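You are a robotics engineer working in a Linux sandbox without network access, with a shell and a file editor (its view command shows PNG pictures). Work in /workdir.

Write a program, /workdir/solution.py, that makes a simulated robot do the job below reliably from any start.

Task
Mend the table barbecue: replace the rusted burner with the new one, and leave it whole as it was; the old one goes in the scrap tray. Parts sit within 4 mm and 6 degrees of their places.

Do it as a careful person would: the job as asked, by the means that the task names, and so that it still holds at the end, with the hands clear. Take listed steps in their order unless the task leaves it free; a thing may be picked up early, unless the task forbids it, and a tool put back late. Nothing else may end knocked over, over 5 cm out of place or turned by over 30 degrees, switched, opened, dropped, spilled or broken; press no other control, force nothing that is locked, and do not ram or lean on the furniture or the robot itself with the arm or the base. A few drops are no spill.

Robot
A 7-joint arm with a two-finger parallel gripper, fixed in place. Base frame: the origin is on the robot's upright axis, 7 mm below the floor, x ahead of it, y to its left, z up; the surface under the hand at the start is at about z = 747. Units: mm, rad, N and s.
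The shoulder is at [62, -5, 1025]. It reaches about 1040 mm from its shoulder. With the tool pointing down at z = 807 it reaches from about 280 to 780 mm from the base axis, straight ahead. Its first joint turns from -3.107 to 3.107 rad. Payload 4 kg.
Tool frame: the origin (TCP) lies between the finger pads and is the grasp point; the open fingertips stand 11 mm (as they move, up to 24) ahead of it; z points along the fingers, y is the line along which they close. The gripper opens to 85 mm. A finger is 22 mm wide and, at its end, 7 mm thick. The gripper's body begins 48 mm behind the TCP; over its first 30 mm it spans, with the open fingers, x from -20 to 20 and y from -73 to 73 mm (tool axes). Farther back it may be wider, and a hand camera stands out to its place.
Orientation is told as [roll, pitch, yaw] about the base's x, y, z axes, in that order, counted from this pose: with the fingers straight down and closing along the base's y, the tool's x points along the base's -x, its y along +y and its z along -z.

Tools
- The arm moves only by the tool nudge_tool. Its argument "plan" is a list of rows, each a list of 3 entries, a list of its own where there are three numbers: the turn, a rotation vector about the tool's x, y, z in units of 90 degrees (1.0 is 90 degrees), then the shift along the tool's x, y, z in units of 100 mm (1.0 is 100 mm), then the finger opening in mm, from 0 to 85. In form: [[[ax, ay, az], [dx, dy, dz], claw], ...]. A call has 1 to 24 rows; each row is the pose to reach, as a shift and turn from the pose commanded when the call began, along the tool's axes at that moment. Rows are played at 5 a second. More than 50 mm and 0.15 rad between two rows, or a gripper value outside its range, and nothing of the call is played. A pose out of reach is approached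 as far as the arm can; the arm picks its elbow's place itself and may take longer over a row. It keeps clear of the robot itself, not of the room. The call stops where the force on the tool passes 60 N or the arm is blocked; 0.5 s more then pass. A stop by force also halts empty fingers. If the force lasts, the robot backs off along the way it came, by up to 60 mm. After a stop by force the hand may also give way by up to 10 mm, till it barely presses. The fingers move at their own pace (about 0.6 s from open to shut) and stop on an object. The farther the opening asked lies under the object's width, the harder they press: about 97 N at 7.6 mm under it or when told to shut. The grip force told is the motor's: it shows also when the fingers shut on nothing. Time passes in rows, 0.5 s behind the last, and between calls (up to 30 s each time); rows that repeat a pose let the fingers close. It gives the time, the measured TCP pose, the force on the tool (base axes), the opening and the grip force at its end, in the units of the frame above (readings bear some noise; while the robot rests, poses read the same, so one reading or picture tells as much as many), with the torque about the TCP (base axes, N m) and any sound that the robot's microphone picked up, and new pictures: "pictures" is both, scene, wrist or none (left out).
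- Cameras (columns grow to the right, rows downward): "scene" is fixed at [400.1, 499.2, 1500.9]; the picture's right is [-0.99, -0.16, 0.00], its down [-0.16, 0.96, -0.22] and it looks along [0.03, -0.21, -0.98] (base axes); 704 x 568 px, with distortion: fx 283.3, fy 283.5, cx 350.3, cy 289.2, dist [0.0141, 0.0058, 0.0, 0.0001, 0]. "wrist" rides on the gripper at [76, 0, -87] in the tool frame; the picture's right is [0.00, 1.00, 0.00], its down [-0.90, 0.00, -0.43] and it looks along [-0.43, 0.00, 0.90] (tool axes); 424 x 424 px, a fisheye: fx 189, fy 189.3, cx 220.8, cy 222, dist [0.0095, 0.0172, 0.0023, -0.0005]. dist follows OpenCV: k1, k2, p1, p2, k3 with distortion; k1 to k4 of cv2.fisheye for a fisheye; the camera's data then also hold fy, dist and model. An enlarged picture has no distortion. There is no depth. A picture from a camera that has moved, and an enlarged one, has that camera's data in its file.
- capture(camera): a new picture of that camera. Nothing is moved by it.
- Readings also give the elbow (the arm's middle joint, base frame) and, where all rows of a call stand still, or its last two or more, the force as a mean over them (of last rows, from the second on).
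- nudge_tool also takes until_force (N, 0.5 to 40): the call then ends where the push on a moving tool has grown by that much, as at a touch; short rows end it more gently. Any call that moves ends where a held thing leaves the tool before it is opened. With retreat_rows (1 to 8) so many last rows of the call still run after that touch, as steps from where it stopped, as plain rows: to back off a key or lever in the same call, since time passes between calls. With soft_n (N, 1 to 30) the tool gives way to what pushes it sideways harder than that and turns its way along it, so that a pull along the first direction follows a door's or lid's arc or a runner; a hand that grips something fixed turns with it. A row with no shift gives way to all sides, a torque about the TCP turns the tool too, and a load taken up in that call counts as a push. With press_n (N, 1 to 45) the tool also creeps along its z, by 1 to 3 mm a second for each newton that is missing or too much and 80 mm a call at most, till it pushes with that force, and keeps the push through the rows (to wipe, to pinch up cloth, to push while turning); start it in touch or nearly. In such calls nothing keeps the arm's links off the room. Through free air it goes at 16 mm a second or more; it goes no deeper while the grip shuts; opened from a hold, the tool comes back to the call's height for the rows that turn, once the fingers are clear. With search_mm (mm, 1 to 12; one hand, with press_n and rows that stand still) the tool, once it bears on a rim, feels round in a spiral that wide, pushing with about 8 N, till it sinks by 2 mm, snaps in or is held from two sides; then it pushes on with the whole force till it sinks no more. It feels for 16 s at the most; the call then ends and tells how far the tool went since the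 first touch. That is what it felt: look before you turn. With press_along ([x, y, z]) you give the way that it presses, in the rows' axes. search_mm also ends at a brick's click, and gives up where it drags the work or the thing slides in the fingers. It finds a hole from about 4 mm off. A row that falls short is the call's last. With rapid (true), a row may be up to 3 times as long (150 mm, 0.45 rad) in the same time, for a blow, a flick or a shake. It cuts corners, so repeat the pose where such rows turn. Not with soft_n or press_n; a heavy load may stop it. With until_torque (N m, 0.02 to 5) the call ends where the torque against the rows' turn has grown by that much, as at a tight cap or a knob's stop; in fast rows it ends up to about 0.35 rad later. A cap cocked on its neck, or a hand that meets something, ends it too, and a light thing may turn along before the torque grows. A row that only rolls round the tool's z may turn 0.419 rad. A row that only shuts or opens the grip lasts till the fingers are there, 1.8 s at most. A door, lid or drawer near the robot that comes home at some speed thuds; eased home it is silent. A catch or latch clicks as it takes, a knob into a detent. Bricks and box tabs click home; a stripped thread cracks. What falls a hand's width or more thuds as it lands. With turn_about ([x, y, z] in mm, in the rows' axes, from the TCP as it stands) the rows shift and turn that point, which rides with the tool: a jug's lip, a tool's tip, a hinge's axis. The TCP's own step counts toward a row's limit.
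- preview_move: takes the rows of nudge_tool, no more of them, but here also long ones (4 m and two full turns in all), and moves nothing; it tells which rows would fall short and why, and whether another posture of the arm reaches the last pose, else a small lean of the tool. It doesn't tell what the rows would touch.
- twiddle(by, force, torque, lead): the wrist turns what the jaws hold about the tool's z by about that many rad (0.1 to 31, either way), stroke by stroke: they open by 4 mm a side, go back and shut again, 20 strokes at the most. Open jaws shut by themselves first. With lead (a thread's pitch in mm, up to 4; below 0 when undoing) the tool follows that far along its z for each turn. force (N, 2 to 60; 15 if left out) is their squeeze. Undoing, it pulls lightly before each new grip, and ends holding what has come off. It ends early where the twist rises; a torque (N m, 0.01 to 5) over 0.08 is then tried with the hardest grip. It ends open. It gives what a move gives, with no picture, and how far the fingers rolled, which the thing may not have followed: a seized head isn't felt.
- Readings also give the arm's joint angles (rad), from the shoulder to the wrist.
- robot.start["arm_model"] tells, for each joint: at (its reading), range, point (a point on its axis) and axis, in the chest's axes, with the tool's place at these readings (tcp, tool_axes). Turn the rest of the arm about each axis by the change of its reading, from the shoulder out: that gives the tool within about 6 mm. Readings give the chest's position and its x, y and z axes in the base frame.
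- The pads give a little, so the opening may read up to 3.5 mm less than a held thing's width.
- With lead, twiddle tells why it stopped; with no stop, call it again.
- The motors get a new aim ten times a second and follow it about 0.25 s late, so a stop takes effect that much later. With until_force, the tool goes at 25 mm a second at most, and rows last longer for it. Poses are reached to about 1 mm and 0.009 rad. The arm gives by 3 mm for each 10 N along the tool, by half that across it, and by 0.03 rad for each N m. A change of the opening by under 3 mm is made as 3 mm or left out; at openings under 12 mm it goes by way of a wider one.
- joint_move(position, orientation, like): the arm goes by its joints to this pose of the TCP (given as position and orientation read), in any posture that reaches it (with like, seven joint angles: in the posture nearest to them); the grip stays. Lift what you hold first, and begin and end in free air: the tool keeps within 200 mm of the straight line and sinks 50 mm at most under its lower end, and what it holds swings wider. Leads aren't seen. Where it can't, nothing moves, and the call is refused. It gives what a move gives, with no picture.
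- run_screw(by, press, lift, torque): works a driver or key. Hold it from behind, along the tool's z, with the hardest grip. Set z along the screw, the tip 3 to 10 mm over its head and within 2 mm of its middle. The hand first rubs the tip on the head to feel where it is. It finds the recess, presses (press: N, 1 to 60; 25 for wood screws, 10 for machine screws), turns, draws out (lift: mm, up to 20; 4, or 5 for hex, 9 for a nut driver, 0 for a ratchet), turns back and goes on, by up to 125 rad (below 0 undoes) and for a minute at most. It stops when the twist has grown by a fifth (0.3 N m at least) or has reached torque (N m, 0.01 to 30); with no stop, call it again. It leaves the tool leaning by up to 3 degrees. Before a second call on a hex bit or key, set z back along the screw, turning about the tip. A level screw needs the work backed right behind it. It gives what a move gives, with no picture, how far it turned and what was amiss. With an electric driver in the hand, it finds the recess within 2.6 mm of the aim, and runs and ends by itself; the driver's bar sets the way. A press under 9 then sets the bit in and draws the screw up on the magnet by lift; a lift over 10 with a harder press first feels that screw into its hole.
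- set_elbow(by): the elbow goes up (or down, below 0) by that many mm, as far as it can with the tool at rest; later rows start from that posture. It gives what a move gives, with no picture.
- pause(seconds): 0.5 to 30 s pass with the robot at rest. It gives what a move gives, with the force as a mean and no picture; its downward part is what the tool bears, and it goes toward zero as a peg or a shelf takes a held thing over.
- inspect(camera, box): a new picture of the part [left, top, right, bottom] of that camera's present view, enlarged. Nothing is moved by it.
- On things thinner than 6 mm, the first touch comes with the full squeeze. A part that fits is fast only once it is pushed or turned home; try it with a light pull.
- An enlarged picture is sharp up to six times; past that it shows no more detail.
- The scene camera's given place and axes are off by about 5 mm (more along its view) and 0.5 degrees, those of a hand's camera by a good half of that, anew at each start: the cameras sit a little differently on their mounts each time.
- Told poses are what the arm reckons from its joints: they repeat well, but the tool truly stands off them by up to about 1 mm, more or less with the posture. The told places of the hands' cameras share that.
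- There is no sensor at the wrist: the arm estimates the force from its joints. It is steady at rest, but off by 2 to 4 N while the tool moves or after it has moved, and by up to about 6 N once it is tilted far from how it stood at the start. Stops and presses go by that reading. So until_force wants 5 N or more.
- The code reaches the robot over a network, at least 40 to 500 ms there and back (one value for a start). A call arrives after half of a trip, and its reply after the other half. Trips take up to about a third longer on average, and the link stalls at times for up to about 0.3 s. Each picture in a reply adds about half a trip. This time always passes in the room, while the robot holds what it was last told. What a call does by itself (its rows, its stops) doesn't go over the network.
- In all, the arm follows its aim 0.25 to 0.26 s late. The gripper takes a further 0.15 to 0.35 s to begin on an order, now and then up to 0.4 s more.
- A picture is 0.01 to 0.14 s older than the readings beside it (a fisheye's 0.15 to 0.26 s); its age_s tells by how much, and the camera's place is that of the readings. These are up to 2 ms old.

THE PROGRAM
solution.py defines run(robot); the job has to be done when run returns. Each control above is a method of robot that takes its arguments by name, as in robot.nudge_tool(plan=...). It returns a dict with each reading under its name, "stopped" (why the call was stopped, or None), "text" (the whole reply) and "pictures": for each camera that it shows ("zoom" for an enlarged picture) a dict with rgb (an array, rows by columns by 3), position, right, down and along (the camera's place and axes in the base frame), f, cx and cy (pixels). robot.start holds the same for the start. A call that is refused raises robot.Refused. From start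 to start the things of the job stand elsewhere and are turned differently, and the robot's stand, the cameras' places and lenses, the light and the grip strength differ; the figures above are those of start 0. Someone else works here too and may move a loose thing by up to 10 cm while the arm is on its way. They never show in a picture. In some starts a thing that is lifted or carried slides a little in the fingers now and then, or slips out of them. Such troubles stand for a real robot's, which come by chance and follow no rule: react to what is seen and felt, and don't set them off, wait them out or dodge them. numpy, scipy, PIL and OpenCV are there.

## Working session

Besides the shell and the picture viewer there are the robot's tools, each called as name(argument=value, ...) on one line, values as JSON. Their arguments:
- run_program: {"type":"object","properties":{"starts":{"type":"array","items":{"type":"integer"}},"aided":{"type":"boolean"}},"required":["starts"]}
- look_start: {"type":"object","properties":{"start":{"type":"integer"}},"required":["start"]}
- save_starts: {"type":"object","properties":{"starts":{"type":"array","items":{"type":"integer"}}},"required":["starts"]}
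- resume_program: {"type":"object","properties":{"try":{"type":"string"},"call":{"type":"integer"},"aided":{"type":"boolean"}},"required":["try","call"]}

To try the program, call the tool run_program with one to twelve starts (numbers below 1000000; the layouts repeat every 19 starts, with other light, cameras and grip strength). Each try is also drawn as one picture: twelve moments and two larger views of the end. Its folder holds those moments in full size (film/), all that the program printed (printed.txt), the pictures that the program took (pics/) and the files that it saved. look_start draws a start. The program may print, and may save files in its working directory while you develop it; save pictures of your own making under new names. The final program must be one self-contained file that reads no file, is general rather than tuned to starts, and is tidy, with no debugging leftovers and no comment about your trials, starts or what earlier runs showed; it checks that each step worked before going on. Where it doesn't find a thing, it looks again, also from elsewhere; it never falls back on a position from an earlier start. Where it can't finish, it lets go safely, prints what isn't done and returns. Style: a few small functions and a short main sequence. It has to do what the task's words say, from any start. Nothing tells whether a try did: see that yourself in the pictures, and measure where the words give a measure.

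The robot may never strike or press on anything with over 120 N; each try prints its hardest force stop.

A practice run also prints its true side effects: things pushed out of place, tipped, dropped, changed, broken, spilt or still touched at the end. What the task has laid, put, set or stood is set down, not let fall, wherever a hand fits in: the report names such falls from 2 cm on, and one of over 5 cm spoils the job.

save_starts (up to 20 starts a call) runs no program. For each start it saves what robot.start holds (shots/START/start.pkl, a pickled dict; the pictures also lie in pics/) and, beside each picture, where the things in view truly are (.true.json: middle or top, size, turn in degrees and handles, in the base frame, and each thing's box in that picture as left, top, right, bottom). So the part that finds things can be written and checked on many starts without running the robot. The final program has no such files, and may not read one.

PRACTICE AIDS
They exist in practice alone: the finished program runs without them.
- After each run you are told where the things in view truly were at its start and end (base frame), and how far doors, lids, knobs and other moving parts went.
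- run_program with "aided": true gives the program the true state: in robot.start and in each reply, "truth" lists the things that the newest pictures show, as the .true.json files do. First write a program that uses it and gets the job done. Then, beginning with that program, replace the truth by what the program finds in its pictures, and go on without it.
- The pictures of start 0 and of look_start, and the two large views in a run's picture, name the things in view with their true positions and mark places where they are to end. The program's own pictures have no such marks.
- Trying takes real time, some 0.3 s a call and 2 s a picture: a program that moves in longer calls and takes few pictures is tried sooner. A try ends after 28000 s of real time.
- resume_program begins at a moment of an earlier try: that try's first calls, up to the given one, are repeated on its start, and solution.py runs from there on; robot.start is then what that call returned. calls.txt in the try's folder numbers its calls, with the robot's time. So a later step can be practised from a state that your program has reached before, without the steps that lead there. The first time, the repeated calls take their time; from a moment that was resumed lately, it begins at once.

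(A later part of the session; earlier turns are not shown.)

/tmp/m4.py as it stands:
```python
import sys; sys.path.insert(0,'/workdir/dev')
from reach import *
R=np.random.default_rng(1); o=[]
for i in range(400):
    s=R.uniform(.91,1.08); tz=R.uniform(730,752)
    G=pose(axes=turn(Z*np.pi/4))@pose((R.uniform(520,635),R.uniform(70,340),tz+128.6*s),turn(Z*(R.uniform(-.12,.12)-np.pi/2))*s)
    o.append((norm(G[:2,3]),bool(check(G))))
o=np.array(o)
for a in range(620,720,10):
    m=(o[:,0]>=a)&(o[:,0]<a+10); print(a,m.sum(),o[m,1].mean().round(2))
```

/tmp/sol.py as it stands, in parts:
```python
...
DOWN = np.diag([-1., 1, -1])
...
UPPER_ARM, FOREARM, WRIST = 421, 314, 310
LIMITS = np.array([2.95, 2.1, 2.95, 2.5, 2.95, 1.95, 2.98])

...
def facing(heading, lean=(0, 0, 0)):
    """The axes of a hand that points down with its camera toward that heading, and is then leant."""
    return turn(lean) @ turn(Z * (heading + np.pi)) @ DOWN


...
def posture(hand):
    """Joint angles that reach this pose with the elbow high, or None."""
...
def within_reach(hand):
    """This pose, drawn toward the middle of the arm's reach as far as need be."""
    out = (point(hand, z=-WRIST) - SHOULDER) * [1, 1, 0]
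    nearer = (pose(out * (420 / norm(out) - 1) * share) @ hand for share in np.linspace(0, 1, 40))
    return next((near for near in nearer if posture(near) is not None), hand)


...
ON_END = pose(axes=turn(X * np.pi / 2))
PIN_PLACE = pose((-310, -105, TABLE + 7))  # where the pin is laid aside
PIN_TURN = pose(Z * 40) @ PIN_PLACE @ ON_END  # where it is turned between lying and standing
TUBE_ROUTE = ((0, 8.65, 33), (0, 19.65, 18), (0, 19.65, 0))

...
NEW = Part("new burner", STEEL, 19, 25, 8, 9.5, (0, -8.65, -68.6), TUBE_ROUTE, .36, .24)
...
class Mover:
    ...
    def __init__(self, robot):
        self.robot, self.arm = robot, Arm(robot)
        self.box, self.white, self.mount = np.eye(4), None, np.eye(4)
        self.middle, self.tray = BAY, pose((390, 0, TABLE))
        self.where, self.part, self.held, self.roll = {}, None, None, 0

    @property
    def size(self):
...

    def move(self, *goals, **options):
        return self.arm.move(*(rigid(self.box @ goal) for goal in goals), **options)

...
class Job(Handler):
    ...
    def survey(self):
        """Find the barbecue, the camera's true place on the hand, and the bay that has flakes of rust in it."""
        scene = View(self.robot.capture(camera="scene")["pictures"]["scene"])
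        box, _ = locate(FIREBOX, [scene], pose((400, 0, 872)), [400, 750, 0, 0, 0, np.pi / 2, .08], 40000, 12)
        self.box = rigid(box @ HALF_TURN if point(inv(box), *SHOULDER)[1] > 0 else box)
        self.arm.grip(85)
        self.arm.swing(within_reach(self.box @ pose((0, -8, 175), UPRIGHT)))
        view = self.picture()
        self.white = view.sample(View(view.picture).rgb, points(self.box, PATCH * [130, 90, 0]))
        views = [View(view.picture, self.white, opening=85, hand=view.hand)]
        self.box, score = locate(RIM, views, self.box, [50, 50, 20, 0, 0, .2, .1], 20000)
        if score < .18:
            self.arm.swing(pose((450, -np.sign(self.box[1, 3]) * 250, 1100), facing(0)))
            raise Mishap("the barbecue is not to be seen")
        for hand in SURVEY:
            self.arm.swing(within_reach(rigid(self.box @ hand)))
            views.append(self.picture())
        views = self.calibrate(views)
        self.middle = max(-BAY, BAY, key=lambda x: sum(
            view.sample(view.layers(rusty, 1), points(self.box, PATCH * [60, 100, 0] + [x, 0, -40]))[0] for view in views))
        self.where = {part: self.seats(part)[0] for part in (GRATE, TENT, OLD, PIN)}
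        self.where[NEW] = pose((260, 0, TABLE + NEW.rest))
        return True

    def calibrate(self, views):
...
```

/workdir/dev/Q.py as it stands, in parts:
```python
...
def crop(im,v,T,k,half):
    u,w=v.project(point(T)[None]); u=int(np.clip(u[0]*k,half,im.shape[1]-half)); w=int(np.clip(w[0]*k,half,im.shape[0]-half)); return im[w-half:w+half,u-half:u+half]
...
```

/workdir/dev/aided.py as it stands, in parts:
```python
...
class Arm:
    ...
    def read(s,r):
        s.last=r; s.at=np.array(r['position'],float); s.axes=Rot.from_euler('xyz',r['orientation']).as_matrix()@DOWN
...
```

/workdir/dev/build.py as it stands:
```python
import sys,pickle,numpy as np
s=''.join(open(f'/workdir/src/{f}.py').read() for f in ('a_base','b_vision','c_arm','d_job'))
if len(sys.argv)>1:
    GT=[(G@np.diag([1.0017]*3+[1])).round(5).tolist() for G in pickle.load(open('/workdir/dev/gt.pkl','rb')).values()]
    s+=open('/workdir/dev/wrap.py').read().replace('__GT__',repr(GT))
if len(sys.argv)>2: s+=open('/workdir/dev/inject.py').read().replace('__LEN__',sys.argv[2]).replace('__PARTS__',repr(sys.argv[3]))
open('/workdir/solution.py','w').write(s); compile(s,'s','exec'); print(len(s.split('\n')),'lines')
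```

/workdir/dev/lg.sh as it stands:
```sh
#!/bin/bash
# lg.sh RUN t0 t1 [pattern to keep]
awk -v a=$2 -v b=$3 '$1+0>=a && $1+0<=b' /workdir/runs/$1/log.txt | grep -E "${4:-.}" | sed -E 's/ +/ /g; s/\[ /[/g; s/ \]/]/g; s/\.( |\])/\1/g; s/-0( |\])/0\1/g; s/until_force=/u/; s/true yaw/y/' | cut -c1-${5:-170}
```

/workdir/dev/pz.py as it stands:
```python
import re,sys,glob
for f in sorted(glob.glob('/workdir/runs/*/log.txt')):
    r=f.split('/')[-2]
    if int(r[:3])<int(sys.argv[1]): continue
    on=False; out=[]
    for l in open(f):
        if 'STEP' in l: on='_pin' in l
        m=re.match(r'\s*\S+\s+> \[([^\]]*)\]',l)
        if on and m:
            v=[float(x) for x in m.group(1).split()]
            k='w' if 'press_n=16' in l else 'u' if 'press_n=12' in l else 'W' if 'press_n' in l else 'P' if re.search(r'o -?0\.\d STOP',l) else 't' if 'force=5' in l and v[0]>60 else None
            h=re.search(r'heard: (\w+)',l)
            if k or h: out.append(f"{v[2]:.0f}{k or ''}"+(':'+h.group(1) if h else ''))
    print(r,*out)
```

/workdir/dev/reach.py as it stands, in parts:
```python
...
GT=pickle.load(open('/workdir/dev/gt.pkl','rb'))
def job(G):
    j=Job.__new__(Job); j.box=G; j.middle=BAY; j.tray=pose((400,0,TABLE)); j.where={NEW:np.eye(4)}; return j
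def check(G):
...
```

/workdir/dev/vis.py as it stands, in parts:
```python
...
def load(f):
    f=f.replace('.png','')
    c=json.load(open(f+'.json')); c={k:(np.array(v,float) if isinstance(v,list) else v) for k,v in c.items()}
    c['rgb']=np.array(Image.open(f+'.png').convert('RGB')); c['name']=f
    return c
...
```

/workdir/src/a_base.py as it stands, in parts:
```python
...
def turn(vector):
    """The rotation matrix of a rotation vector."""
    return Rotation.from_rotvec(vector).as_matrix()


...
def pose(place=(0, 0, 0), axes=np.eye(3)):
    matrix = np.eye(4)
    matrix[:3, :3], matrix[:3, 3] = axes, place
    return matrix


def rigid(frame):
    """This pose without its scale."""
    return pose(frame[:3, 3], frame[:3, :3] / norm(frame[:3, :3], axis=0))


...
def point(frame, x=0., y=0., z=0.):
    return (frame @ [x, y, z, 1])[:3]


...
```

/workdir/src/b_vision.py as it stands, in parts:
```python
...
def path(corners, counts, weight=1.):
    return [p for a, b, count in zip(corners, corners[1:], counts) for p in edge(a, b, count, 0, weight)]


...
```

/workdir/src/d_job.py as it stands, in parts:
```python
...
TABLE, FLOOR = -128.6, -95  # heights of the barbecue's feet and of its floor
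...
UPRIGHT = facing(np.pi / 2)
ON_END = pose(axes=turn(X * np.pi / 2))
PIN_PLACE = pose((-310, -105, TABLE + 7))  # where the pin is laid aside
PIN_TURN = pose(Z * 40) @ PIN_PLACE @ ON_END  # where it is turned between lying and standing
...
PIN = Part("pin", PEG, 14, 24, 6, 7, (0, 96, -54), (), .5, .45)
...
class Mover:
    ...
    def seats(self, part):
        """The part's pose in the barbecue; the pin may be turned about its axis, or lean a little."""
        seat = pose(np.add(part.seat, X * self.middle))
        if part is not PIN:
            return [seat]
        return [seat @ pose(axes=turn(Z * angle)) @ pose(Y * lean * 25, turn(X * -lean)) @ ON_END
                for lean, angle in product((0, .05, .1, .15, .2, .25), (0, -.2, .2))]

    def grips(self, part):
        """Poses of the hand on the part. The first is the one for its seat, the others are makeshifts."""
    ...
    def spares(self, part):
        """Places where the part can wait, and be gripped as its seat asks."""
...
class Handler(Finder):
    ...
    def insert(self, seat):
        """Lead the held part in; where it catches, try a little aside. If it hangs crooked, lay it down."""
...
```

```bash
cd /workdir && python3 dev/pz.py 57 | cut -c1-150; bash dev/lg.sh 057_start135 130 178 '.' 330 | cut -c1-330; grep -l "blocked" runs/0[345]*/log.txt; grep -h CAL runs/057*/log.txt | cut -c1-64
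```

```text
057_start132 57u:pop -20t -19t -19t -20t -20t -20t -19t -20t -19t -22t -23t -22t -32t -38w:snap
057_start134 43u:pop -20t -34t -43w:snap
057_start135 59u:pop -18t -30t -38w:snap
057_start136 52u:pop -19t -32t -40w:snap
057_start137 58u:pop -19t -22t -31t -38w:snap
057_start138 -25:pop 54u -20t -23t -24t -23t -32t -38w:snap
057_start139 39u:pop -18t -21t -24t -41w:snap
057_start140 53u:pop -19t -29t -38w:snap
057_start141 2u:pop -21t -26t -43w -16:snap
057_start142 48u:pop -21t -36t -40w:snap
057_start146 59u:pop -19t -25t -38w:snap
057_start148 32u:pop -21t -29t -40w:snap
 130.9 > [89 62.6 -24.8 45.2 -0.1 0.1] F [-1 0 1] M [0 0 0] o 22.0 u10 
 132.7 > [89.5 76 -38 45.1 -0.1 0] F [-2 2 2] M [-0.3 -0.2 0] o 22.0 u6 
 133.9 > [89.7 76 -37.8 45.1 0 0] F [-2 2 2] M [-0.3 -0.1 0] o 13.2 g34 
 138.8 > [89.8 76.2 -26.8 45.1 0 0] F [-1 2 -1] M [-0.1 -0.2 -0.1] o 13.2 g34 u11 
 143.8 > [89.6 75.8 59 45.1 0 0] F [1 0 1] M [0 0.1 0.3] o 13.2 g34 press_n=12 heard: pop 
 148.4 > [-310.8 -124.8 -64.4 45.2 0 -0.1] F [0 0 2] M [-0.1 0 0.1] o 13.2 g34 
 149.2 > [-310.3 -124.8 -63.9 45.1 -0.1 0] F [0 1 2] M [-0.2 0 0.1] o 13.2 g35 
 154.6 > [-309.9 -121.5 -79.7 16.3 -57.2 139.2] F [-1 2 1] M [-0.1 0 0.1] o 13.2 g34 u12 
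 156.2 > [-310 -121.1 -83.3 0 -68.7 166.2] F [-1 1 1] M [-0.1 -0.1 -0.1] o 13.2 g35 u12 
 157.1 > [-310 -121.1 -91.7 -0.1 -68.7 166.2] F [-1 1 2] M [-0.2 -0.1 0] o 13.2 g35 u8 
 159.3 > [-310.1 -121.1 -101.4 -0.2 -69.1 165.9] F [-1 1 2] M [-0.1 -0.1 0] o 13.2 g35 STOP u5 stops so far: 1 stopped in row 8: the arm was blocked; the commanded pose is now the measured one 
 159.3 STOP stopped in row 8: the arm was blocked; the commanded pose is
 160.1 > [-310.1 -120.9 -101.4 0 -69.1 165.9] F [-2 1 1] M [-0.1 -0.1 0] o 13.2 g35 stops so far: 1 
 161.3 > [-310.1 -120.9 -101.4 0 -69.1 165.9] F [-2 1 1] M [-0.1 -0.1 0] o 22.8 stops so far: 1 
 162.0 > [-310.1 -120.9 -101.4 0 -69.1 165.9] F [-2 1 1] M [-0.1 -0.1 0] o 22.8 STOP stops so far: 2 stopped in row 1: the arm was blocked (arm near the robot's body); the commanded pose is now the measured one 
 162.0 STOP stopped in row 1: the arm was blocked (arm near the robot's 
 162.0 released
 162.0 STEP scrap 1
 164.8 > [-310 -120.6 128.8 -0.2 -69.1 165.9] F [-1 0 1] M [-0.1 -0.1 0] o 22.8 stops so far: 2 
 169.9 > [389.9 -69.9 129.6 0 -0.2 0.1] F [-2 2 -1] M [-0.3 -0.2 0.1] o 22.8 stops so far: 2 
 169.9 swing [0.74, 0.3, -0.03, 1.74, 0.02, 1.1, 0.06] like [0.77, 0.29, -0.0, 1.74, -0.0, 1.11, 0.08]
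 171.5 > [389.7 -70.1 109.5 0.1 0.2 -0.3] F [-2 1 0] M [-0.1 -0.2 0] o 22.8 stops so far: 2 
 172.9 > [389.5 -70.2 109.3 0 0.1 -0.3] F [-2 1 0] M [-0.1 -0.2 0] o 85.2 stops so far: 2 
 172.9 BOWL [14] 12000 0.87 [398 -6.3 -128.6 0 0 -9.5] ERR [1.1 -0.5 -0.5] y -10.1 tilt 0 0.1s
 176.6 > [159.9 -79.2 73 0 0.1 -0.2] F [0 1 1] M [-0.1 0 0] o 85.2 stops so far: 2 
runs/057_start135/log.txt
  57.4 CAL [ 2.1 -2.  -0.9  0.   0.  -0.1] -0.79% mount [ 1.3  1
  44.4 CAL [ 0.4  0.8 -0.4  0.   0.  -0.2] -0.41% mount [ 2.3 -0
  47.5 CAL [-0.5 -0.8  0.1  0.   0.   0.2] -0.30% mount [-0.3 -1
  49.7 CAL [ 1.  -0.   0.1  0.   0.  -0. ] -0.63% mount [ 0.5 -1
  51.6 CAL [ 1.  -0.2 -0.1  0.   0.   0. ] -0.26% mount [ 1.4  2
  50.2 CAL [ 0.4  0.5 -0.3  0.   0.  -0.2] -0.26% mount [0.7 1.3
  53.2 CAL [ 1.  -1.3  0.1  0.   0.  -0. ] -0.45% mount [ 2.3  0
  57.8 CAL [-0.3 -0.3 -0.2  0.   0.   0.2] -0.31% mount [-0.2  2
  49.3 CAL [-1.3 -0.5 -0.8  0.   0.   0.1] -0.18% mount [-0.1  1
  51.3 CAL [ 1.1 -0.5  0.3  0.   0.   0.2] -0.50% mount [ 4.3  0
  47.8 CAL [ 0.8 -0.4  0.1  0.   0.  -0. ] -0.48% mount [-0.4 -2
  47.5 CAL [ 0.3  0.1 -0.2  0.   0.   0. ] -0.23% mount [ 1.8 -0
```

```bash
cd /workdir && ls runs/057_start135 runs/057_start135/film; grep -n "15[4-9]\.\|16[01]\." runs/057_start135/calls.txt | cut -c1-120 | head; grep swing runs/057_start135/log.txt | cut -c1-130 | sed -n 6,14p; python3 - <<'E'
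import sys; sys.path.insert(0,'/workdir/dev')
from reach import *
np.set_printoptions(suppress=True,precision=2)
for k in 2,0,5,16,10,17:
    j=job(GT[k]); g=j.grips(PIN)[0]
    print(k,[posture(rigid(j.box@h@g)) for h in (j.seats(PIN)[1],PIN_TURN,j.spares(PIN)[0])], point(j.box@PIN_PLACE).round())
E
```

```text
runs/057_start135:
calls.txt
film
film.png
log.txt
pics
printed.txt
rec.pkl
solution.py

runs/057_start135/film:
00_0s.png
01_30s.png
02_54s.png
03_76s.png
04_100s.png
05_131s.png
06_177s.png
07_222s.png
08_277s.png
09_350s.png
10_437s.png
11_513s.png
72:72 154.6 s nudge_tool
73:73 156.2 s nudge_tool
74:74 157.1 s nudge_tool
75:75 159.3 s nudge_tool
76:76 160.1 s nudge_tool
77:77 161.3 s nudge_tool
  38.2   swing [1.33, 0.64, -0.01, 1.38, 0.01, 1.13, -0.5] like [1.34, 0.63, 0.0, 1.38, 0.0, 1.13, -0.5]
 123.9   swing [0.84, 0.64, -1.02, 1.9, 1.6, 1.01, -1.86] like [0.81, 0.63, -1.08, 1.92, 1.59, 1.03, -1.86]
 169.9   swing [0.74, 0.3, -0.03, 1.74, 0.02, 1.1, 0.06] like [0.77, 0.29, -0.0, 1.74, -0.0, 1.11, 0.08]
 236.1   swing [0.69, 0.56, -0.4, 1.38, 0.04, 1.2, 2.91] like [0.72, 0.55, -0.35, 1.39, 0.0, 1.2, 2.94]
 271.9   swing [0.84, 0.29, -0.04, 1.74, 0.01, 1.1, -0.04] like [0.88, 0.29, -0.0, 1.75, -0.0, 1.11, -0.03]
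 289.4   swing [0.97, 0.45, -0.06, 1.51, 0.02, 1.19, 2.95] like [1.02, 0.45, 0.0, 1.51, -0.0, 1.19, 2.97]
 352.2   swing [1.91, 1.05, -0.9, 0.93, 1.53, 1.59, 1.35] like [1.95, 0.98, -0.71, 0.96, 1.37, 1.5, 1.36]
 404.1   swing [1.47, 0.63, -0.01, 1.12, 0.01, 1.39, -0.65] like [1.48, 0.63, -0.0, 1.13, 0.0, 1.38, -0.64]
2 [array([ 1.09,  0.94, -0.77,  1.89,  1.84,  1.15, -2.34]), array([ 1.94,  1.22, -0.64,  1.06,  1.5 ,  1.33, -2.06]), array([ 1.95,  1.28, -0.63,  1.05,  1.53,  1.3 ,  1.05])] [-158.  689.  743.]
0 [array([ 0.77,  0.91, -0.79,  1.95,  1.96,  1.04, -2.25]), array([ 1.66,  1.09, -0.69,  1.46,  1.61,  1.26, -2.23]), array([ 1.66,  1.14, -0.67,  1.45,  1.65,  1.24,  0.87])] [-15. 664. 754.]
5 [array([ 0.88,  0.9 , -0.8 ,  1.92,  1.82,  1.14, -2.31]), array([ 1.8 ,  1.21, -0.65,  1.02,  1.48,  1.36, -2.02]), array([ 1.8 ,  1.27, -0.63,  1.01,  1.51,  1.33,  1.08])] [-54. 718. 757.]
16 [array([ 0.57,  0.88, -0.82,  2.14,  2.07,  1.07, -2.37]), array([ 1.6 ,  1.06, -0.71,  1.6 ,  1.6 ,  1.3 , -2.37]), array([ 1.6 ,  1.12, -0.68,  1.59,  1.65,  1.28,  0.72])] [ 30. 621. 747.]
10 [array([-0.18,  0.82, -0.87,  2.45,  2.14,  1.19, -2.6 ]), array([ 1.03,  1.  , -0.74,  1.79,  1.53,  1.38, -2.59]), array([ 1.04,  1.07, -0.7 ,  1.78,  1.59,  1.36,  0.5 ])] [338. 464. 751.]
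17 [array([-0.46,  0.86, -0.84,  2.36,  2.28,  1.08, -2.46]), array([ 0.8 ,  0.99, -0.74,  1.92,  1.63,  1.34, -2.64]), array([ 0.82,  1.07, -0.7 ,  1.91,  1.7 ,  1.32,  0.44])] [419. 389. 741.]
```

```bash
cd /workdir && grep -B5 -m3 "released" runs/047_start116/log.txt | tail -6 | cut -c1-140; cp /tmp/sol.py solution.py && cat >> solution.py <<'E'

def run(robot):
    print(robot.start['joint angles'], robot.start['elbow'], robot.start['position'])
    p = robot.capture(camera='scene')['pictures']['scene']['rgb']; cv2.imwrite('s.png', p[..., ::-1])
E
```

```text
 154.4   > [-310.2 -121.1  -92.1   -0.3   68.6 -166.4] F [ 0.  0. -3.] M [0.1 0.  0.3] o 13.3 g61  until_force=8  
 156.5   > [-310.4 -121.1 -100.6   -0.3   68.7 -166.2] F [-0.  1. -0.] M [-0.1 -0.   0.1] o 13.3 g61 STOP until_force=5  
 157.4   > [-310.4 -121.  -100.6   -0.3   68.6 -166.4] F [-0.  1. -1.] M [-0.1 -0.   0.1] o 13.3 g61   
 158.7   > [-310.4 -121.1 -100.8    0.2   69.1 -166. ] F [-1.  1. -1.] M [-0.2 -0.   0.1] o 22.0    
 160.0   > [-309.3 -133.3  -87.1   -0.3   68.6 -166.4] F [ 1.  2. -3.] M [0.1 0.2 0.2] o 22.0    
 160.0 released
```

resume_program(try="057_start135", call=75, aided=true)

```text
start 135: the program ran to its end; ended at 157 s after 1 calls; force stops 0; side effects: tg pin is still touched; picture: runs/058_start135/film.png
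truly, at the start (base frame, mm): burner middle [317.0, 450.0, 745.0], turned 137.0 degrees; flame tent middle [60.0, 625.0, 823.0], turned -42.0 degrees; flame tent middle [185.0, 513.0, 823.0], turned -42.0 degrees; wire grate middle [60.0, 625.0, 842.0], turned -42.0 degrees; wire grate middle [185.0, 513.0, 842.0], turned -42.0 degrees; scrap top [395.0, 317.0, 740.0], turned -52.0 degrees; second barbecue dial middle [86.0, 403.0, 793.0], turned to 0.0 degrees (shut 0.0, open 90.0); table barbecue middle [119.0, 565.0, 796.0], turned -42.0 degrees; first barbecue dial middle [-39.0, 515.0, 793.0], turned to 0.0 degrees (shut 0.0, open 90.0); scrap tray middle [395.0, 317.0, 753.0], turned -52.0 degrees
truly, at the end (base frame, mm): burner middle [317.0, 450.0, 745.0], turned 137.0 degrees; flame tent middle [60.0, 625.0, 823.0], turned -42.0 degrees; flame tent middle [57.0, 625.0, 871.0], turned -10.0 degrees; wire grate middle [60.0, 625.0, 842.0], turned -42.0 degrees; wire grate middle [63.0, 625.0, 854.0], turned -42.0 degrees; burner pin middle [-153.0, 696.0, 742.0], turned 138.0 degrees; rusted burner middle [180.0, 507.0, 792.0], turned -42.0 degrees; scrap top [395.0, 317.0, 740.0], turned -52.0 degrees; first barbecue dial middle [-38.0, 516.0, 793.0], turned to 0.0 degrees (shut 0.0, open 90.0); table barbecue middle [119.0, 565.0, 796.0], turned -42.0 degrees; second barbecue dial middle [86.0, 403.0, 793.0], turned to 0.0 degrees (shut 0.0, open 90.0); barbecue hood middle [120.0, 1016.0, 796.0], turned -42.0 degrees
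truly, parts that move: second barbecue dial turns from 0 (shut) to 90 (open) degrees: 0 at the start, 0 to 0 on the way, 0 at the end; first barbecue dial turns from 0 (shut) to 90 (open) degrees: 0 at the start, 0 to 0 on the way, 0 at the end
[1.911, 1.337, -0.763, 1.026, 1.656, 1.381, 1.049] [-68.9, 386.9, 1125.9] [-169.0, 678.6, 761.9]
```

```bash
cd /workdir && python3 -c "
from PIL import Image
im=Image.open('runs/058_start135/film.png'); print(im.size); w,h=im.size
im=im.crop((0,int(h*.5),w,h)); im=im.resize((1200,int(im.height*1200/w))); im.save('pics/a.png')"
```

```text
(1280, 1000)
```

View /workdir/pics/a.png

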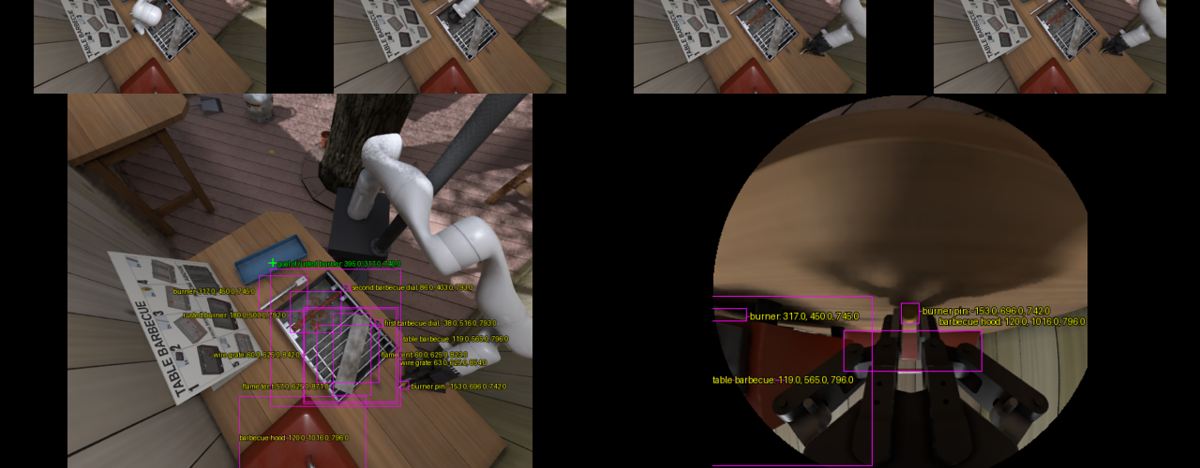

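```bash
cd /workdir && python3 - <<'E'
import sys; sys.path.insert(0,'/workdir/dev')
from reach import *
def mk(f,l,s,yaw=0): return pose(axes=turn(Z*np.pi/4))@pose((f,l,742+128.6*s),turn(Z*(yaw-np.pi/2))*s)
P=[(-310,-105),(-310,-55),(-310,-5),(-310,45),(-275,-105),(-275,-55),(-275,-5),(-275,45)]
print(P)
for n,G in [(2,GT[2]),(5,GT[5]),(13,GT[13]),(3,GT[3])]+[(a,mk(*a)) for a in [(480,330,1,0),(480,330,1.07,.1),(520,320,1.05,0),(560,320,1,0),(590,270,1.05,0)]]:
    j=job(G); g=j.grips(PIN)[0]; o=[]
    for x,y in P:
        pl=pose((x,y,TABLE+7)); a=posture(rigid(j.box@pose(Z*40)@pl@ON_END@g)); b=posture(within_reach(rigid(j.box@pose((x-70,y-65,62),UPRIGHT))))
        o.append(('  - ' if a is None else f'{a[0]:.2f}')+f'/{b[0]:.2f}')
    print(*o,n)
E
```

```text
[(-310, -105), (-310, -55), (-310, -5), (-310, 45), (-275, -105), (-275, -55), (-275, -5), (-275, 45)]
1.94/1.99 1.89/1.94 1.84/1.88 1.81/1.83 1.89/1.97 1.83/1.92 1.78/1.86 1.74/1.81 2
1.80/1.85 1.75/1.79 1.70/1.73 1.66/1.68 1.74/1.83 1.68/1.77 1.63/1.71 1.59/1.66 5
1.71/1.85 1.67/1.80 1.64/1.75 1.61/1.71 1.66/1.82 1.61/1.77 1.57/1.72 1.54/1.68 13
1.66/1.76 1.61/1.70 1.58/1.65 1.56/1.60 1.59/1.73 1.54/1.68 1.50/1.62 1.48/1.58 3
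2.04/2.01 1.99/1.96 1.95/1.90   - /1.85 1.98/2.00 1.91/1.94 1.86/1.88 1.83/1.83 (480, 330, 1, 0)
2.06/2.08 2.01/2.02 1.96/1.96 1.94/1.90 1.99/2.06 1.93/2.00 1.88/1.94 1.84/1.88 (480, 330, 1.07, 0.1)
2.02/1.98 1.97/1.92   - /1.87   - /1.82 1.94/1.96 1.88/1.90 1.84/1.85 1.82/1.79 (520, 320, 1.05, 0)
1.94/1.92 1.90/1.86   - /1.81   - /1.77 1.86/1.90 1.82/1.84 1.78/1.79 1.77/1.74 (560, 320, 1, 0)
1.84/1.88 1.80/1.82 1.77/1.77   - /1.72 1.77/1.86 1.72/1.80 1.68/1.74 1.67/1.69 (590, 270, 1.05, 0)
```

```bash
cd /workdir && cat > /tmp/e.py <<'E'
import sys; sys.path.insert(0,'/workdir/dev'); from ed import *
sub(C,'''LIMITS = np.array([2.95, 2.1, 2.95, 2.5, 2.95, 1.95, 2.98])''','''LIMITS = np.array([1.9, 2.1, 2.95, 2.5, 2.95, 1.95, 2.98])  # the first is set by the scene camera's mast''')
sub(D,'''PIN_PLACE = pose((-310, -105, TABLE + 7))  # where the pin is laid aside
PIN_TURN = pose(Z * 40) @ PIN_PLACE @ ON_END  # where it is turned between lying and standing
''','''PIN_PLACES = [pose((x, y, TABLE + 7)) for x, y in ((-310, -105), (-290, -40), (-275, 20))]
''',
'''        self.where, self.part, self.held, self.roll = {}, None, None, 0
''','''        self.where, self.part, self.held, self.roll = {}, None, None, 0
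        self.pin_place, self.pin_turn = None, None
''',
'''    def move(self, *goals, **options):
''','''    def choose_pin_place(self):
        """Settle where the pin is laid aside, and turned from standing to lying, well within the arm's range."""
        for place in PIN_PLACES:
            self.pin_place, self.pin_turn = place, pose(Z * 40) @ place @ ON_END
            joints = posture(rigid(self.box @ self.pin_turn @ self.grips(PIN)[0]))
            if joints is not None and joints[0] < LIMITS[0] - .09:
                return

    def move(self, *goals, **options):
''',
'''        self.where[NEW] = pose((260, 0, TABLE + NEW.rest))
''','''        self.where[NEW] = pose((260, 0, TABLE + NEW.rest))
        self.choose_pin_place()
''')
import re
s=open(D).read(); s=re.sub(r'PIN_PLACE\b','self.pin_place',s); s=re.sub(r'PIN_TURN\b','self.pin_turn',s); open(D,'w').write(s)
p='/workdir/dev/reach.py'; s=open(p).read().replace('PIN_TURN','j.pin_turn').replace("; return j","; j.choose_pin_place(); return j"); open(p,'w').write(s)
E
python3 /tmp/e.py; python3 dev/build.py; cp solution.py /tmp/sol.py; awk 'length>120' solution.py; grep -n "pin_place\|pin_turn" solution.py | cut -c1-140 | tail -7; python3 /tmp/m4.py; python3 - <<'E'
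import sys; sys.path.insert(0,'/workdir/dev')
from reach import *
print([(k,job(G).pin_place[0,3]) for k,G in GT.items() if job(G).pin_place[0,3]!=-310], [check(G) for G in GT.values() if check(G)])
E
python3 dev/build.py dev
```

```text
1117 lines
640:            joints = posture(rigid(self.box @ self.pin_turn @ self.grips(PIN)[0]))
833:            self.travel(hand, 85, [hand if goal is self.pin_turn else pose(Z * 45) @ hand])
961:        self.carry(self.pin_turn)
992:        self.choose_pin_place()
1022:        plan = self.choose(PIN, self.seats(PIN), [self.pin_turn], self.grips(PIN)[:1])
1060:        if distance(at, self.pin_place) < 120:
1061:            self.skim(self.pin_turn @ inv(self.held))
620 39 0.05
630 35 0.09
640 36 0.14
650 23 0.13
660 19 0.32
670 19 0.74
680 9 1.0
690 15 1.0
700 3 1.0
710 2 1.0
[(2, np.float64(-275.0))] []
1201 lines
```

run_program(starts=[154,173], aided=true)

```text
start 154: the program ran to its end; ended at 63 s after 49 calls; force stops 0; side effects: none; picture: runs/059_start154/film.png
truly, at the start (base frame, mm): burner middle [317.0, 450.0, 745.0], turned 137.0 degrees; flame tent middle [60.0, 625.0, 823.0], turned -42.0 degrees; flame tent middle [185.0, 513.0, 823.0], turned -42.0 degrees; wire grate middle [60.0, 625.0, 842.0], turned -42.0 degrees; wire grate middle [185.0, 513.0, 842.0], turned -42.0 degrees; scrap top [395.0, 317.0, 740.0], turned -52.0 degrees; first barbecue dial middle [-39.0, 515.0, 793.0], turned to 0.0 degrees (shut 0.0, open 90.0); second barbecue dial middle [86.0, 403.0, 793.0], turned to 0.0 degrees (shut 0.0, open 90.0)
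truly, at the end (base frame, mm): burner middle [317.0, 450.0, 745.0], turned 137.0 degrees; flame tent middle [60.0, 625.0, 823.0], turned -42.0 degrees; flame tent middle [185.0, 513.0, 823.0], turned -42.0 degrees; wire grate middle [60.0, 625.0, 842.0], turned -42.0 degrees; wire grate middle [185.0, 513.0, 842.0], turned -42.0 degrees; scrap top [395.0, 317.0, 740.0], turned -52.0 degrees; table barbecue middle [119.0, 565.0, 796.0], turned -42.0 degrees; first barbecue dial middle [-39.0, 515.0, 793.0], turned to 0.0 degrees (shut 0.0, open 90.0)
truly, parts that move: first barbecue dial turns from 0 (shut) to 90 (open) degrees: 0 at the start, 0 to 0 on the way, 0 at the end; second barbecue dial turns from 0 (shut) to 90 (open) degrees: 0 at the start, 0 to 0 on the way, 0 at the end
21 MISHAP take_off grate : the arm did not get there
58 take_off grate x 9
Stopped, as the arm did not get there. Not done: take off the grate; take out the flame tent; draw the pin; put the rusted burner in the scrap tray; fit the new burner; pin the burner; put the flame tent back; put the grate back
63 END grate[ 90   0 -15]-0/0 tent[ 90   0 -36]-0/0 burner[ 240   44 -119]179/0

start 173: the program ran to its end; ended at 64 s after 49 calls; force stops 0; side effects: none; picture: runs/059_start173/film.png
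truly, at the start (base frame, mm): burner middle [317.0, 450.0, 745.0], turned 137.0 degrees; flame tent middle [60.0, 625.0, 823.0], turned -42.0 degrees; flame tent middle [185.0, 513.0, 823.0], turned -42.0 degrees; wire grate middle [60.0, 625.0, 842.0], turned -42.0 degrees; wire grate middle [185.0, 513.0, 842.0], turned -42.0 degrees; scrap top [395.0, 317.0, 740.0], turned -52.0 degrees; first barbecue dial middle [-39.0, 515.0, 793.0], turned to 0.0 degrees (shut 0.0, open 90.0); second barbecue dial middle [86.0, 403.0, 793.0], turned to 0.0 degrees (shut 0.0, open 90.0)
truly, at the end (base frame, mm): burner middle [317.0, 450.0, 745.0], turned 137.0 degrees; flame tent middle [60.0, 625.0, 823.0], turned -42.0 degrees; flame tent middle [185.0, 513.0, 823.0], turned -42.0 degrees; wire grate middle [60.0, 625.0, 842.0], turned -42.0 degrees; wire grate middle [185.0, 513.0, 842.0], turned -42.0 degrees; scrap top [395.0, 317.0, 740.0], turned -52.0 degrees; table barbecue middle [119.0, 565.0, 796.0], turned -42.0 degrees; second barbecue dial middle [86.0, 403.0, 793.0], turned to 0.0 degrees (shut 0.0, open 90.0); first barbecue dial middle [-39.0, 515.0, 793.0], turned to 0.0 degrees (shut 0.0, open 90.0)
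truly, parts that move: first barbecue dial turns from 0 (shut) to 90 (open) degrees: 0 at the start, 0 to 0 on the way, 0 at the end; second barbecue dial turns from 0 (shut) to 90 (open) degrees: 0 at the start, 0 to 0 on the way, 0 at the end
22 MISHAP take_off grate : the arm did not get there
59 take_off grate x 9
Stopped, as the arm did not get there. Not done: take off the grate; take out the flame tent; draw the pin; put the rusted burner in the scrap tray; fit the new burner; pin the burner; put the flame tent back; put the grate back
64 END grate[ 90   0 -15]-0/0 tent[ 90   0 -36]-0/0 burner[ 240   44 -119]179/0
```

```bash
cd /workdir && head -32 runs/059_start154/log.txt | cut -c1-250; grep -n "pin_place\b" src/d_job.py | cut -c1-120; sed -n '/def choose_pin_place/,/def feel/p' src/d_job.py
```

```text
   0.0 gt off [0.  0.  0.4]
   0.0 STEP survey 1
   0.0     FIREBOX [None] 40000 0.80 [123.6 569.6 872.    0.    0.  -43. ]  0.3s
   3.4   > [ -81.3 -216.   186.4    0.     0.3   74.8] F [-2. -2.  2.] M [ 0.4 -0.3 -0. ] o 85.2   out of reach, approached as far as the arm can: row 10 (row 10: the arm would meet the robot's body; short by 7.0 mm and 0.035 rad) SHORT [2.539, 0.689
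   3.4   > [ -81.3 -216.   186.4    0.     0.3   74.8] F [-2. -2.  2.] M [ 0.4 -0.3 -0. ] o 85.2   out of reach, approached as far as the arm can: row 10 (row 10: the arm would meet the robot's body; short by 7.0 mm and 0.035 rad) 
   3.4   swing [2.54, 0.69, 1.36, 1.29, -0.68, 1.66, 0.82] like [1.47, 0.64, 0.0, 0.94, -0.0, 1.56, -0.65]
   3.4     RIM [None] 20000 0.19 [110.7 570.6 872.    0.    0.  -41.6]  0.9s
   7.9   > [ 20.  -73.7 121.9  23.   -0.2  -0.1] F [-2.  0.  1.] M [ 0.1 -0.2 -0.1] o 85.2    
   7.9   > [ 20.  -73.7 121.9  23.   -0.2  -0.1] F [-2.  0.  1.] M [ 0.1 -0.2 -0.1] o 85.2    
   7.9   swing [2.57, 0.94, 1.72, 1.74, -0.95, 1.18, 0.07] like [1.71, 0.36, 0.0, 1.72, 0.41, 0.84, -1.11]
   9.3   > [ 24.6 -69.4 122.6  21.7   0.5   6.1] F [-1. -1.  1.] M [ 0.3  0.  -0.1] o 85.2   out of reach, approached as far as the arm can: row 2 (row 2: the arm would meet the robot's body; short by 6.0 mm and 0.105 rad) SHORT [2.543, 0.89, 1.677, 
   9.3   > [ 24.6 -69.4 122.6  21.7   0.5   6.1] F [-1. -1.  1.] M [ 0.3  0.  -0.1] o 85.2   out of reach, approached as far as the arm can: row 2 (row 2: the arm would meet the robot's body; short by 6.0 mm and 0.105 rad) 
   9.3   swing [2.54, 0.89, 1.68, 1.75, -0.95, 1.17, 0.2] like [1.16, 0.39, -0.0, 1.68, -0.45, 0.89, 1.23]
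  10.5   > [ 24.6 -69.7 122.8  21.7   0.4   5. ] F [ 1. -1.  1.] M [ 0.2  0.2 -0.1] o 85.2   out of reach, approached as far as the arm can: row 1 (row 1: the arm would meet the robot's body; short by 5.0 mm and 0.087 rad) SHORT [2.545, 0.897, 1.682,
  10.5   > [ 24.6 -69.7 122.8  21.7   0.4   5. ] F [ 1. -1.  1.] M [ 0.2  0.2 -0.1] o 85.2   out of reach, approached as far as the arm can: row 1 (row 1: the arm would meet the robot's body; short by 5.0 mm and 0.087 rad) 
  10.5   swing [2.54, 0.9, 1.68, 1.74, -0.94, 1.17, 0.18] like [1.73, 0.95, -0.0, 0.64, 0.33, 1.79, -2.16]
  11.7   > [ 27.2 -68.7 122.4  21.7   0.4   5. ] F [-2. -1.  1.] M [ 0.1 -0.  -0.1] o 85.2   out of reach, approached as far as the arm can: row 1 (row 1: the arm would meet the robot's body; short by 37.0 mm and 0.052 rad) SHORT [2.543, 0.894, 1.681
  11.7   > [ 27.2 -68.7 122.4  21.7   0.4   5. ] F [-2. -1.  1.] M [ 0.1 -0.  -0.1] o 85.2   out of reach, approached as far as the arm can: row 1 (row 1: the arm would meet the robot's body; short by 37.0 mm and 0.052 rad) 
  11.7   swing [2.54, 0.89, 1.68, 1.75, -0.94, 1.17, 0.18] like [1.03, 0.44, -0.0, 1.53, -0.0, 1.16, -0.19]
  12.9   > [ 27.5 -68.1 121.6  21.2   0.4   5. ] F [-0. -1.  1.] M [0.2 0.1 0. ] o 85.2   out of reach, approached as far as the arm can: row 1 (row 1: the arm would meet the robot's body; short by 25.0 mm and 0.087 rad) SHORT [2.532, 0.89, 1.674, 1.
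  12.9   > [ 27.5 -68.1 121.6  21.2   0.4   5. ] F [-0. -1.  1.] M [0.2 0.1 0. ] o 85.2   out of reach, approached as far as the arm can: row 1 (row 1: the arm would meet the robot's body; short by 25.0 mm and 0.087 rad) 
  12.9   swing [2.53, 0.89, 1.67, 1.74, -0.94, 1.18, 0.18] like [1.36, 0.62, -0.0, 1.39, -0.0, 1.12, -0.51]
  12.9     PADS [None, None, None, None, None, None] 3000 0.76 [ 4.8 -0.4 -6.2  0.   0.   0. ]  0.4s
  12.9     RIM [None, None, None, None, None, None] 4000 0.30 [121.7 568.3 855.9   0.    0.  -41.6]  1.9s
  16.9   > [ 16.4 -72.3 135.2  21.2   0.5   5.1] F [-0. -1.  1.] M [0.1 0.2 0. ] o 15.6    
  17.7   > [ 17.7 -71.7 133.9  21.2   0.5   5.1] F [-1. -1.  2.] M [0.  0.1 0. ] o 15.6   until_force=8 out of reach, approached as far as the arm can: row 1 (row 1: the arm would meet the robot's body; short by 7.0 mm and 0.017 rad) SHORT [2.531, 0.
  19.0   > [ 17.6 -71.7 134.   21.2   0.5   5.1] F [-1. -1.  2.] M [ 0.1  0.1 -0. ] o 15.6   until_force=6 out of reach, approached as far as the arm can: row 3 (row 3: the arm would meet the robot's body; short by 4.0 mm and 0.017 rad) SHORT [2.532,
  19.0 CAL [ -0.2  -0.8 116.1   0.    0.    0.3] -0.18% mount [0.4 1.7 7.7 0.  0.  0. ]
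  19.0 STEP take_off grate 1
  20.7   > [ 11.1 -70.8  63.3  20.4   0.3   5.2] F [-0. -2.  2.] M [ 0.3  0.  -0. ] o 15.6   out of reach, approached as far as the arm can: row 5 (row 5: the arm would meet the robot's body; short by 28.0 mm and 0.07 rad) SHORT [2.522, 0.857, 1.719,
  20.7 MISHAP take_off grate : the arm did not get there
  22.4 STEP take_off grate 2
61:        self.pin_place, self.pin_turn = None, None
112:            return [self.pin_place @ HALF_TURN @ pose(Z * tilt * 9, turn(X * -tilt) @ turn(Y * roll))
119:    def choose_pin_place(self):
122:            self.pin_place, self.pin_turn = place, pose(Z * 40) @ place @ ON_END
475:        self.choose_pin_place()
543:        if distance(at, self.pin_place) < 120:
    def choose_pin_place(self):
        """Settle where the pin is laid aside, and turned from standing to lying, well within the arm's range."""
        for place in PIN_PLACES:
            self.pin_place, self.pin_turn = place, pose(Z * 40) @ place @ ON_END
            joints = posture(rigid(self.box @ self.pin_turn @ self.grips(PIN)[0]))
            if joints is not None and joints[0] < LIMITS[0] - .09:
                return

    def move(self, *goals, **options):
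        return self.arm.move(*(rigid(self.box @ goal) for goal in goals), **options)

    def feel(self, goal, step=3, force=6):
```

```bash
cd /workdir && sed -n 3,9p runs/057_start135/log.txt | cut -c1-200; head -4 runs/059_start154/calls.txt runs/057_start135/calls.txt; diff runs/057_start135/solution.py runs/059_start154/solution.py | grep -c .; python3 - <<'E'
import pickle,glob,numpy as np
for f in sorted(glob.glob('/workdir/shots/*/start.pkl'),key=lambda f:int(f.split('/')[-2])):
    k=int(f.split('/')[-2])
    if k<19 or k%19==2:
        s=pickle.load(open(f,'rb')); print(k,np.round(s['joint angles'],1).tolist(),np.round(s['position']).astype(int).tolist(),np.round(s['pictures']['scene']['position']).astype(int).tolist())
E
```

```text
   0.0     FIREBOX [None] 40000 0.83 [127.1 567.6 872.    0.    0.  -41.3]  0.3s
   8.5   > [  0.1  -7.4 175.   -0.2  -0.    0. ] F [-1. -0.  1.] M [ 0.2 -0.3  0.1] o 85.2    
   8.5   swing [1.46, 0.64, 0.01, 0.95, -0.01, 1.56, -0.6] like [1.46, 0.64, 0.0, 0.95, -0.0, 1.55, -0.61]
   8.5     RIM [None] 20000 0.24 [123.1 570.4 872.2   0.    0.  -41.7]  0.8s
  11.3   > [ 19.9 -74.7 121.4  22.9  -0.   -0.1] F [-1.  0.  0.] M [ 0.  -0.1 -0.2] o 85.2    
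  11.3   > [ 19.9 -74.7 121.4  22.9  -0.   -0.1] F [-1.  0.  0.] M [ 0.  -0.1 -0.2] o 85.2    
  11.3   swing [1.62, 0.37, -0.08, 1.72, 0.45, 0.84, -1.12] like [1.68, 0.36, 0.0, 1.72, 0.41, 0.82, -1.08]
==> runs/059_start154/calls.txt <==
1 0.1 s capture
2 3.4 s nudge_tool
3 3.5 s capture
4 7.9 s nudge_tool

==> runs/057_start135/calls.txt <==
1 0.1 s capture
2 8.5 s joint_move
3 8.6 s capture
4 11.3 s nudge_tool
44
0 [0.5, 0.4, -0.2, 1.3, 0.1, 1.5, 2.5] [434, 264, 1081] [400, 499, 1501]
1 [0.8, 0.3, 0.0, 1.4, -0.0, 1.4, 2.4] [367, 310, 1060] [400, 499, 1344]
2 [1.3, 0.3, 0.0, 1.4, -0.0, 1.4, 1.9] [193, 417, 1077] [220, 649, 1331]
3 [1.2, 0.3, 0.2, 1.4, -0.0, 1.5, 2.1] [251, 386, 1096] [400, 648, 1506]
4 [2.2, -0.4, 1.3, 1.6, 0.4, 1.7, 2.2] [360, 110, 1133] [400, 499, 1503]
5 [1.3, 0.3, -0.9, 1.4, 0.3, 1.5, 0.9] [-97, 363, 1110] [398, 499, 1350]
6 [0.3, 0.0, -0.2, 1.6, 0.0, 1.6, 2.6] [343, 154, 1130] [399, 648, 1514]
7 [1.1, 0.2, -0.0, 1.5, 0.0, 1.4, 2.0] [244, 354, 1074] [399, -498, 1506]
8 [0.8, 0.3, -0.0, 1.4, 0.0, 1.5, 2.3] [346, 304, 1091] [399, 499, 1346]
9 [-0.9, 0.3, 0.0, 1.5, -0.0, 1.3, -2.2] [313, -338, 1048] [400, -498, 1359]
10 [-0.1, 0.5, 0.6, 1.3, -0.3, 1.5, -2.4] [492, -232, 1063] [52, 499, 1505]
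11 [-0.3, 0.4, -0.9, 1.5, 0.3, 1.4, 2.5] [436, 145, 1070] [400, 499, 1499]
12 [-0.0, 0.2, 0.3, 1.4, -0.1, 1.6, -2.8] [448, -101, 1132] [402, 498, 1500]
13 [1.3, 0.3, -0.0, 1.5, 0.0, 1.3, 1.8] [162, 426, 1020] [219, 649, 1333]
14 [0.9, 0.6, 1.7, 1.5, -0.6, 1.7, -2.5] [460, -2, 1087] [399, 499, 1523]
15 [0.8, 0.4, 0.0, 1.2, -0.0, 1.6, 2.4] [385, 331, 1125] [399, 499, 1496]
16 [1.4, 0.1, -0.0, 1.6, 0.0, 1.4, 1.7] [106, 361, 1095] [220, 649, 1499]
17 [0.9, 0.1, -0.0, 1.6, 0.0, 1.5, 2.3] [271, 261, 1117] [401, -647, 1495]
18 [0.8, 0.3, 0.0, 1.4, -0.0, 1.4, 2.4] [382, 312, 1062] [400, 499, 1332]
```

```bash
cd /workdir && cp /tmp/sol.py solution.py && cat >> solution.py <<'E'

def run(robot):
    print(robot.start['joint angles'], robot.start['elbow'], robot.start['position'], robot.start['pictures']['scene']['position'])
    goal = pose((120, 560, 1045), facing(.83)); j = posture(goal); print(j)
    try:
        print(robot.joint_move(position=point(goal).tolist(), orientation=Rotation.from_matrix(goal[:3, :3] @ DOWN).as_euler("xyz").tolist(), like=j.tolist())['joint angles'])
    except robot.Refused as e:
        print(e)
E
```

```text
(no output)
```

run_program(starts=[154], aided=true)

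```text
start 154: the program ran to its end; ended at 0 s after 1 calls; force stops 0; side effects: none; picture: runs/060_start154/film.png
truly, at the start (base frame, mm): burner middle [317.0, 450.0, 745.0], turned 137.0 degrees; flame tent middle [60.0, 625.0, 823.0], turned -42.0 degrees; flame tent middle [185.0, 513.0, 823.0], turned -42.0 degrees; wire grate middle [60.0, 625.0, 842.0], turned -42.0 degrees; wire grate middle [185.0, 513.0, 842.0], turned -42.0 degrees; scrap top [395.0, 317.0, 740.0], turned -52.0 degrees; first barbecue dial middle [-39.0, 515.0, 793.0], turned to 0.0 degrees (shut 0.0, open 90.0); second barbecue dial middle [86.0, 403.0, 793.0], turned to 0.0 degrees (shut 0.0, open 90.0)
truly, at the end (base frame, mm): burner middle [317.0, 450.0, 745.0], turned 137.0 degrees; flame tent middle [60.0, 625.0, 823.0], turned -42.0 degrees; flame tent middle [185.0, 513.0, 823.0], turned -42.0 degrees; wire grate middle [60.0, 625.0, 842.0], turned -42.0 degrees; wire grate middle [185.0, 513.0, 842.0], turned -42.0 degrees; scrap top [395.0, 317.0, 740.0], turned -52.0 degrees; first barbecue dial middle [-39.0, 515.0, 793.0], turned to 0.0 degrees (shut 0.0, open 90.0); second barbecue dial middle [86.0, 403.0, 793.0], turned to 0.0 degrees (shut 0.0, open 90.0)
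truly, parts that move: first barbecue dial turns from 0 (shut) to 90 (open) degrees: 0 at the start, 0 to 0 on the way, 0 at the end; second barbecue dial turns from 0 (shut) to 90 (open) degrees: 0 at the start, 0 to 0 on the way, 0 at the end
[2.639, 0.494, 0.723, 1.234, -0.319, 1.525, 1.18] [-115.2, 103.9, 1392.9] [-241.1, 391.8, 1067.5] [ 219.4  648.5 1331.4]
[ 1.46406065e+00  6.33858012e-01  1.22745511e-16  9.66306069e-01
 -0.00000000e+00  1.54142857e+00 -6.34060654e-01]
it found no way there; nothing moved
```

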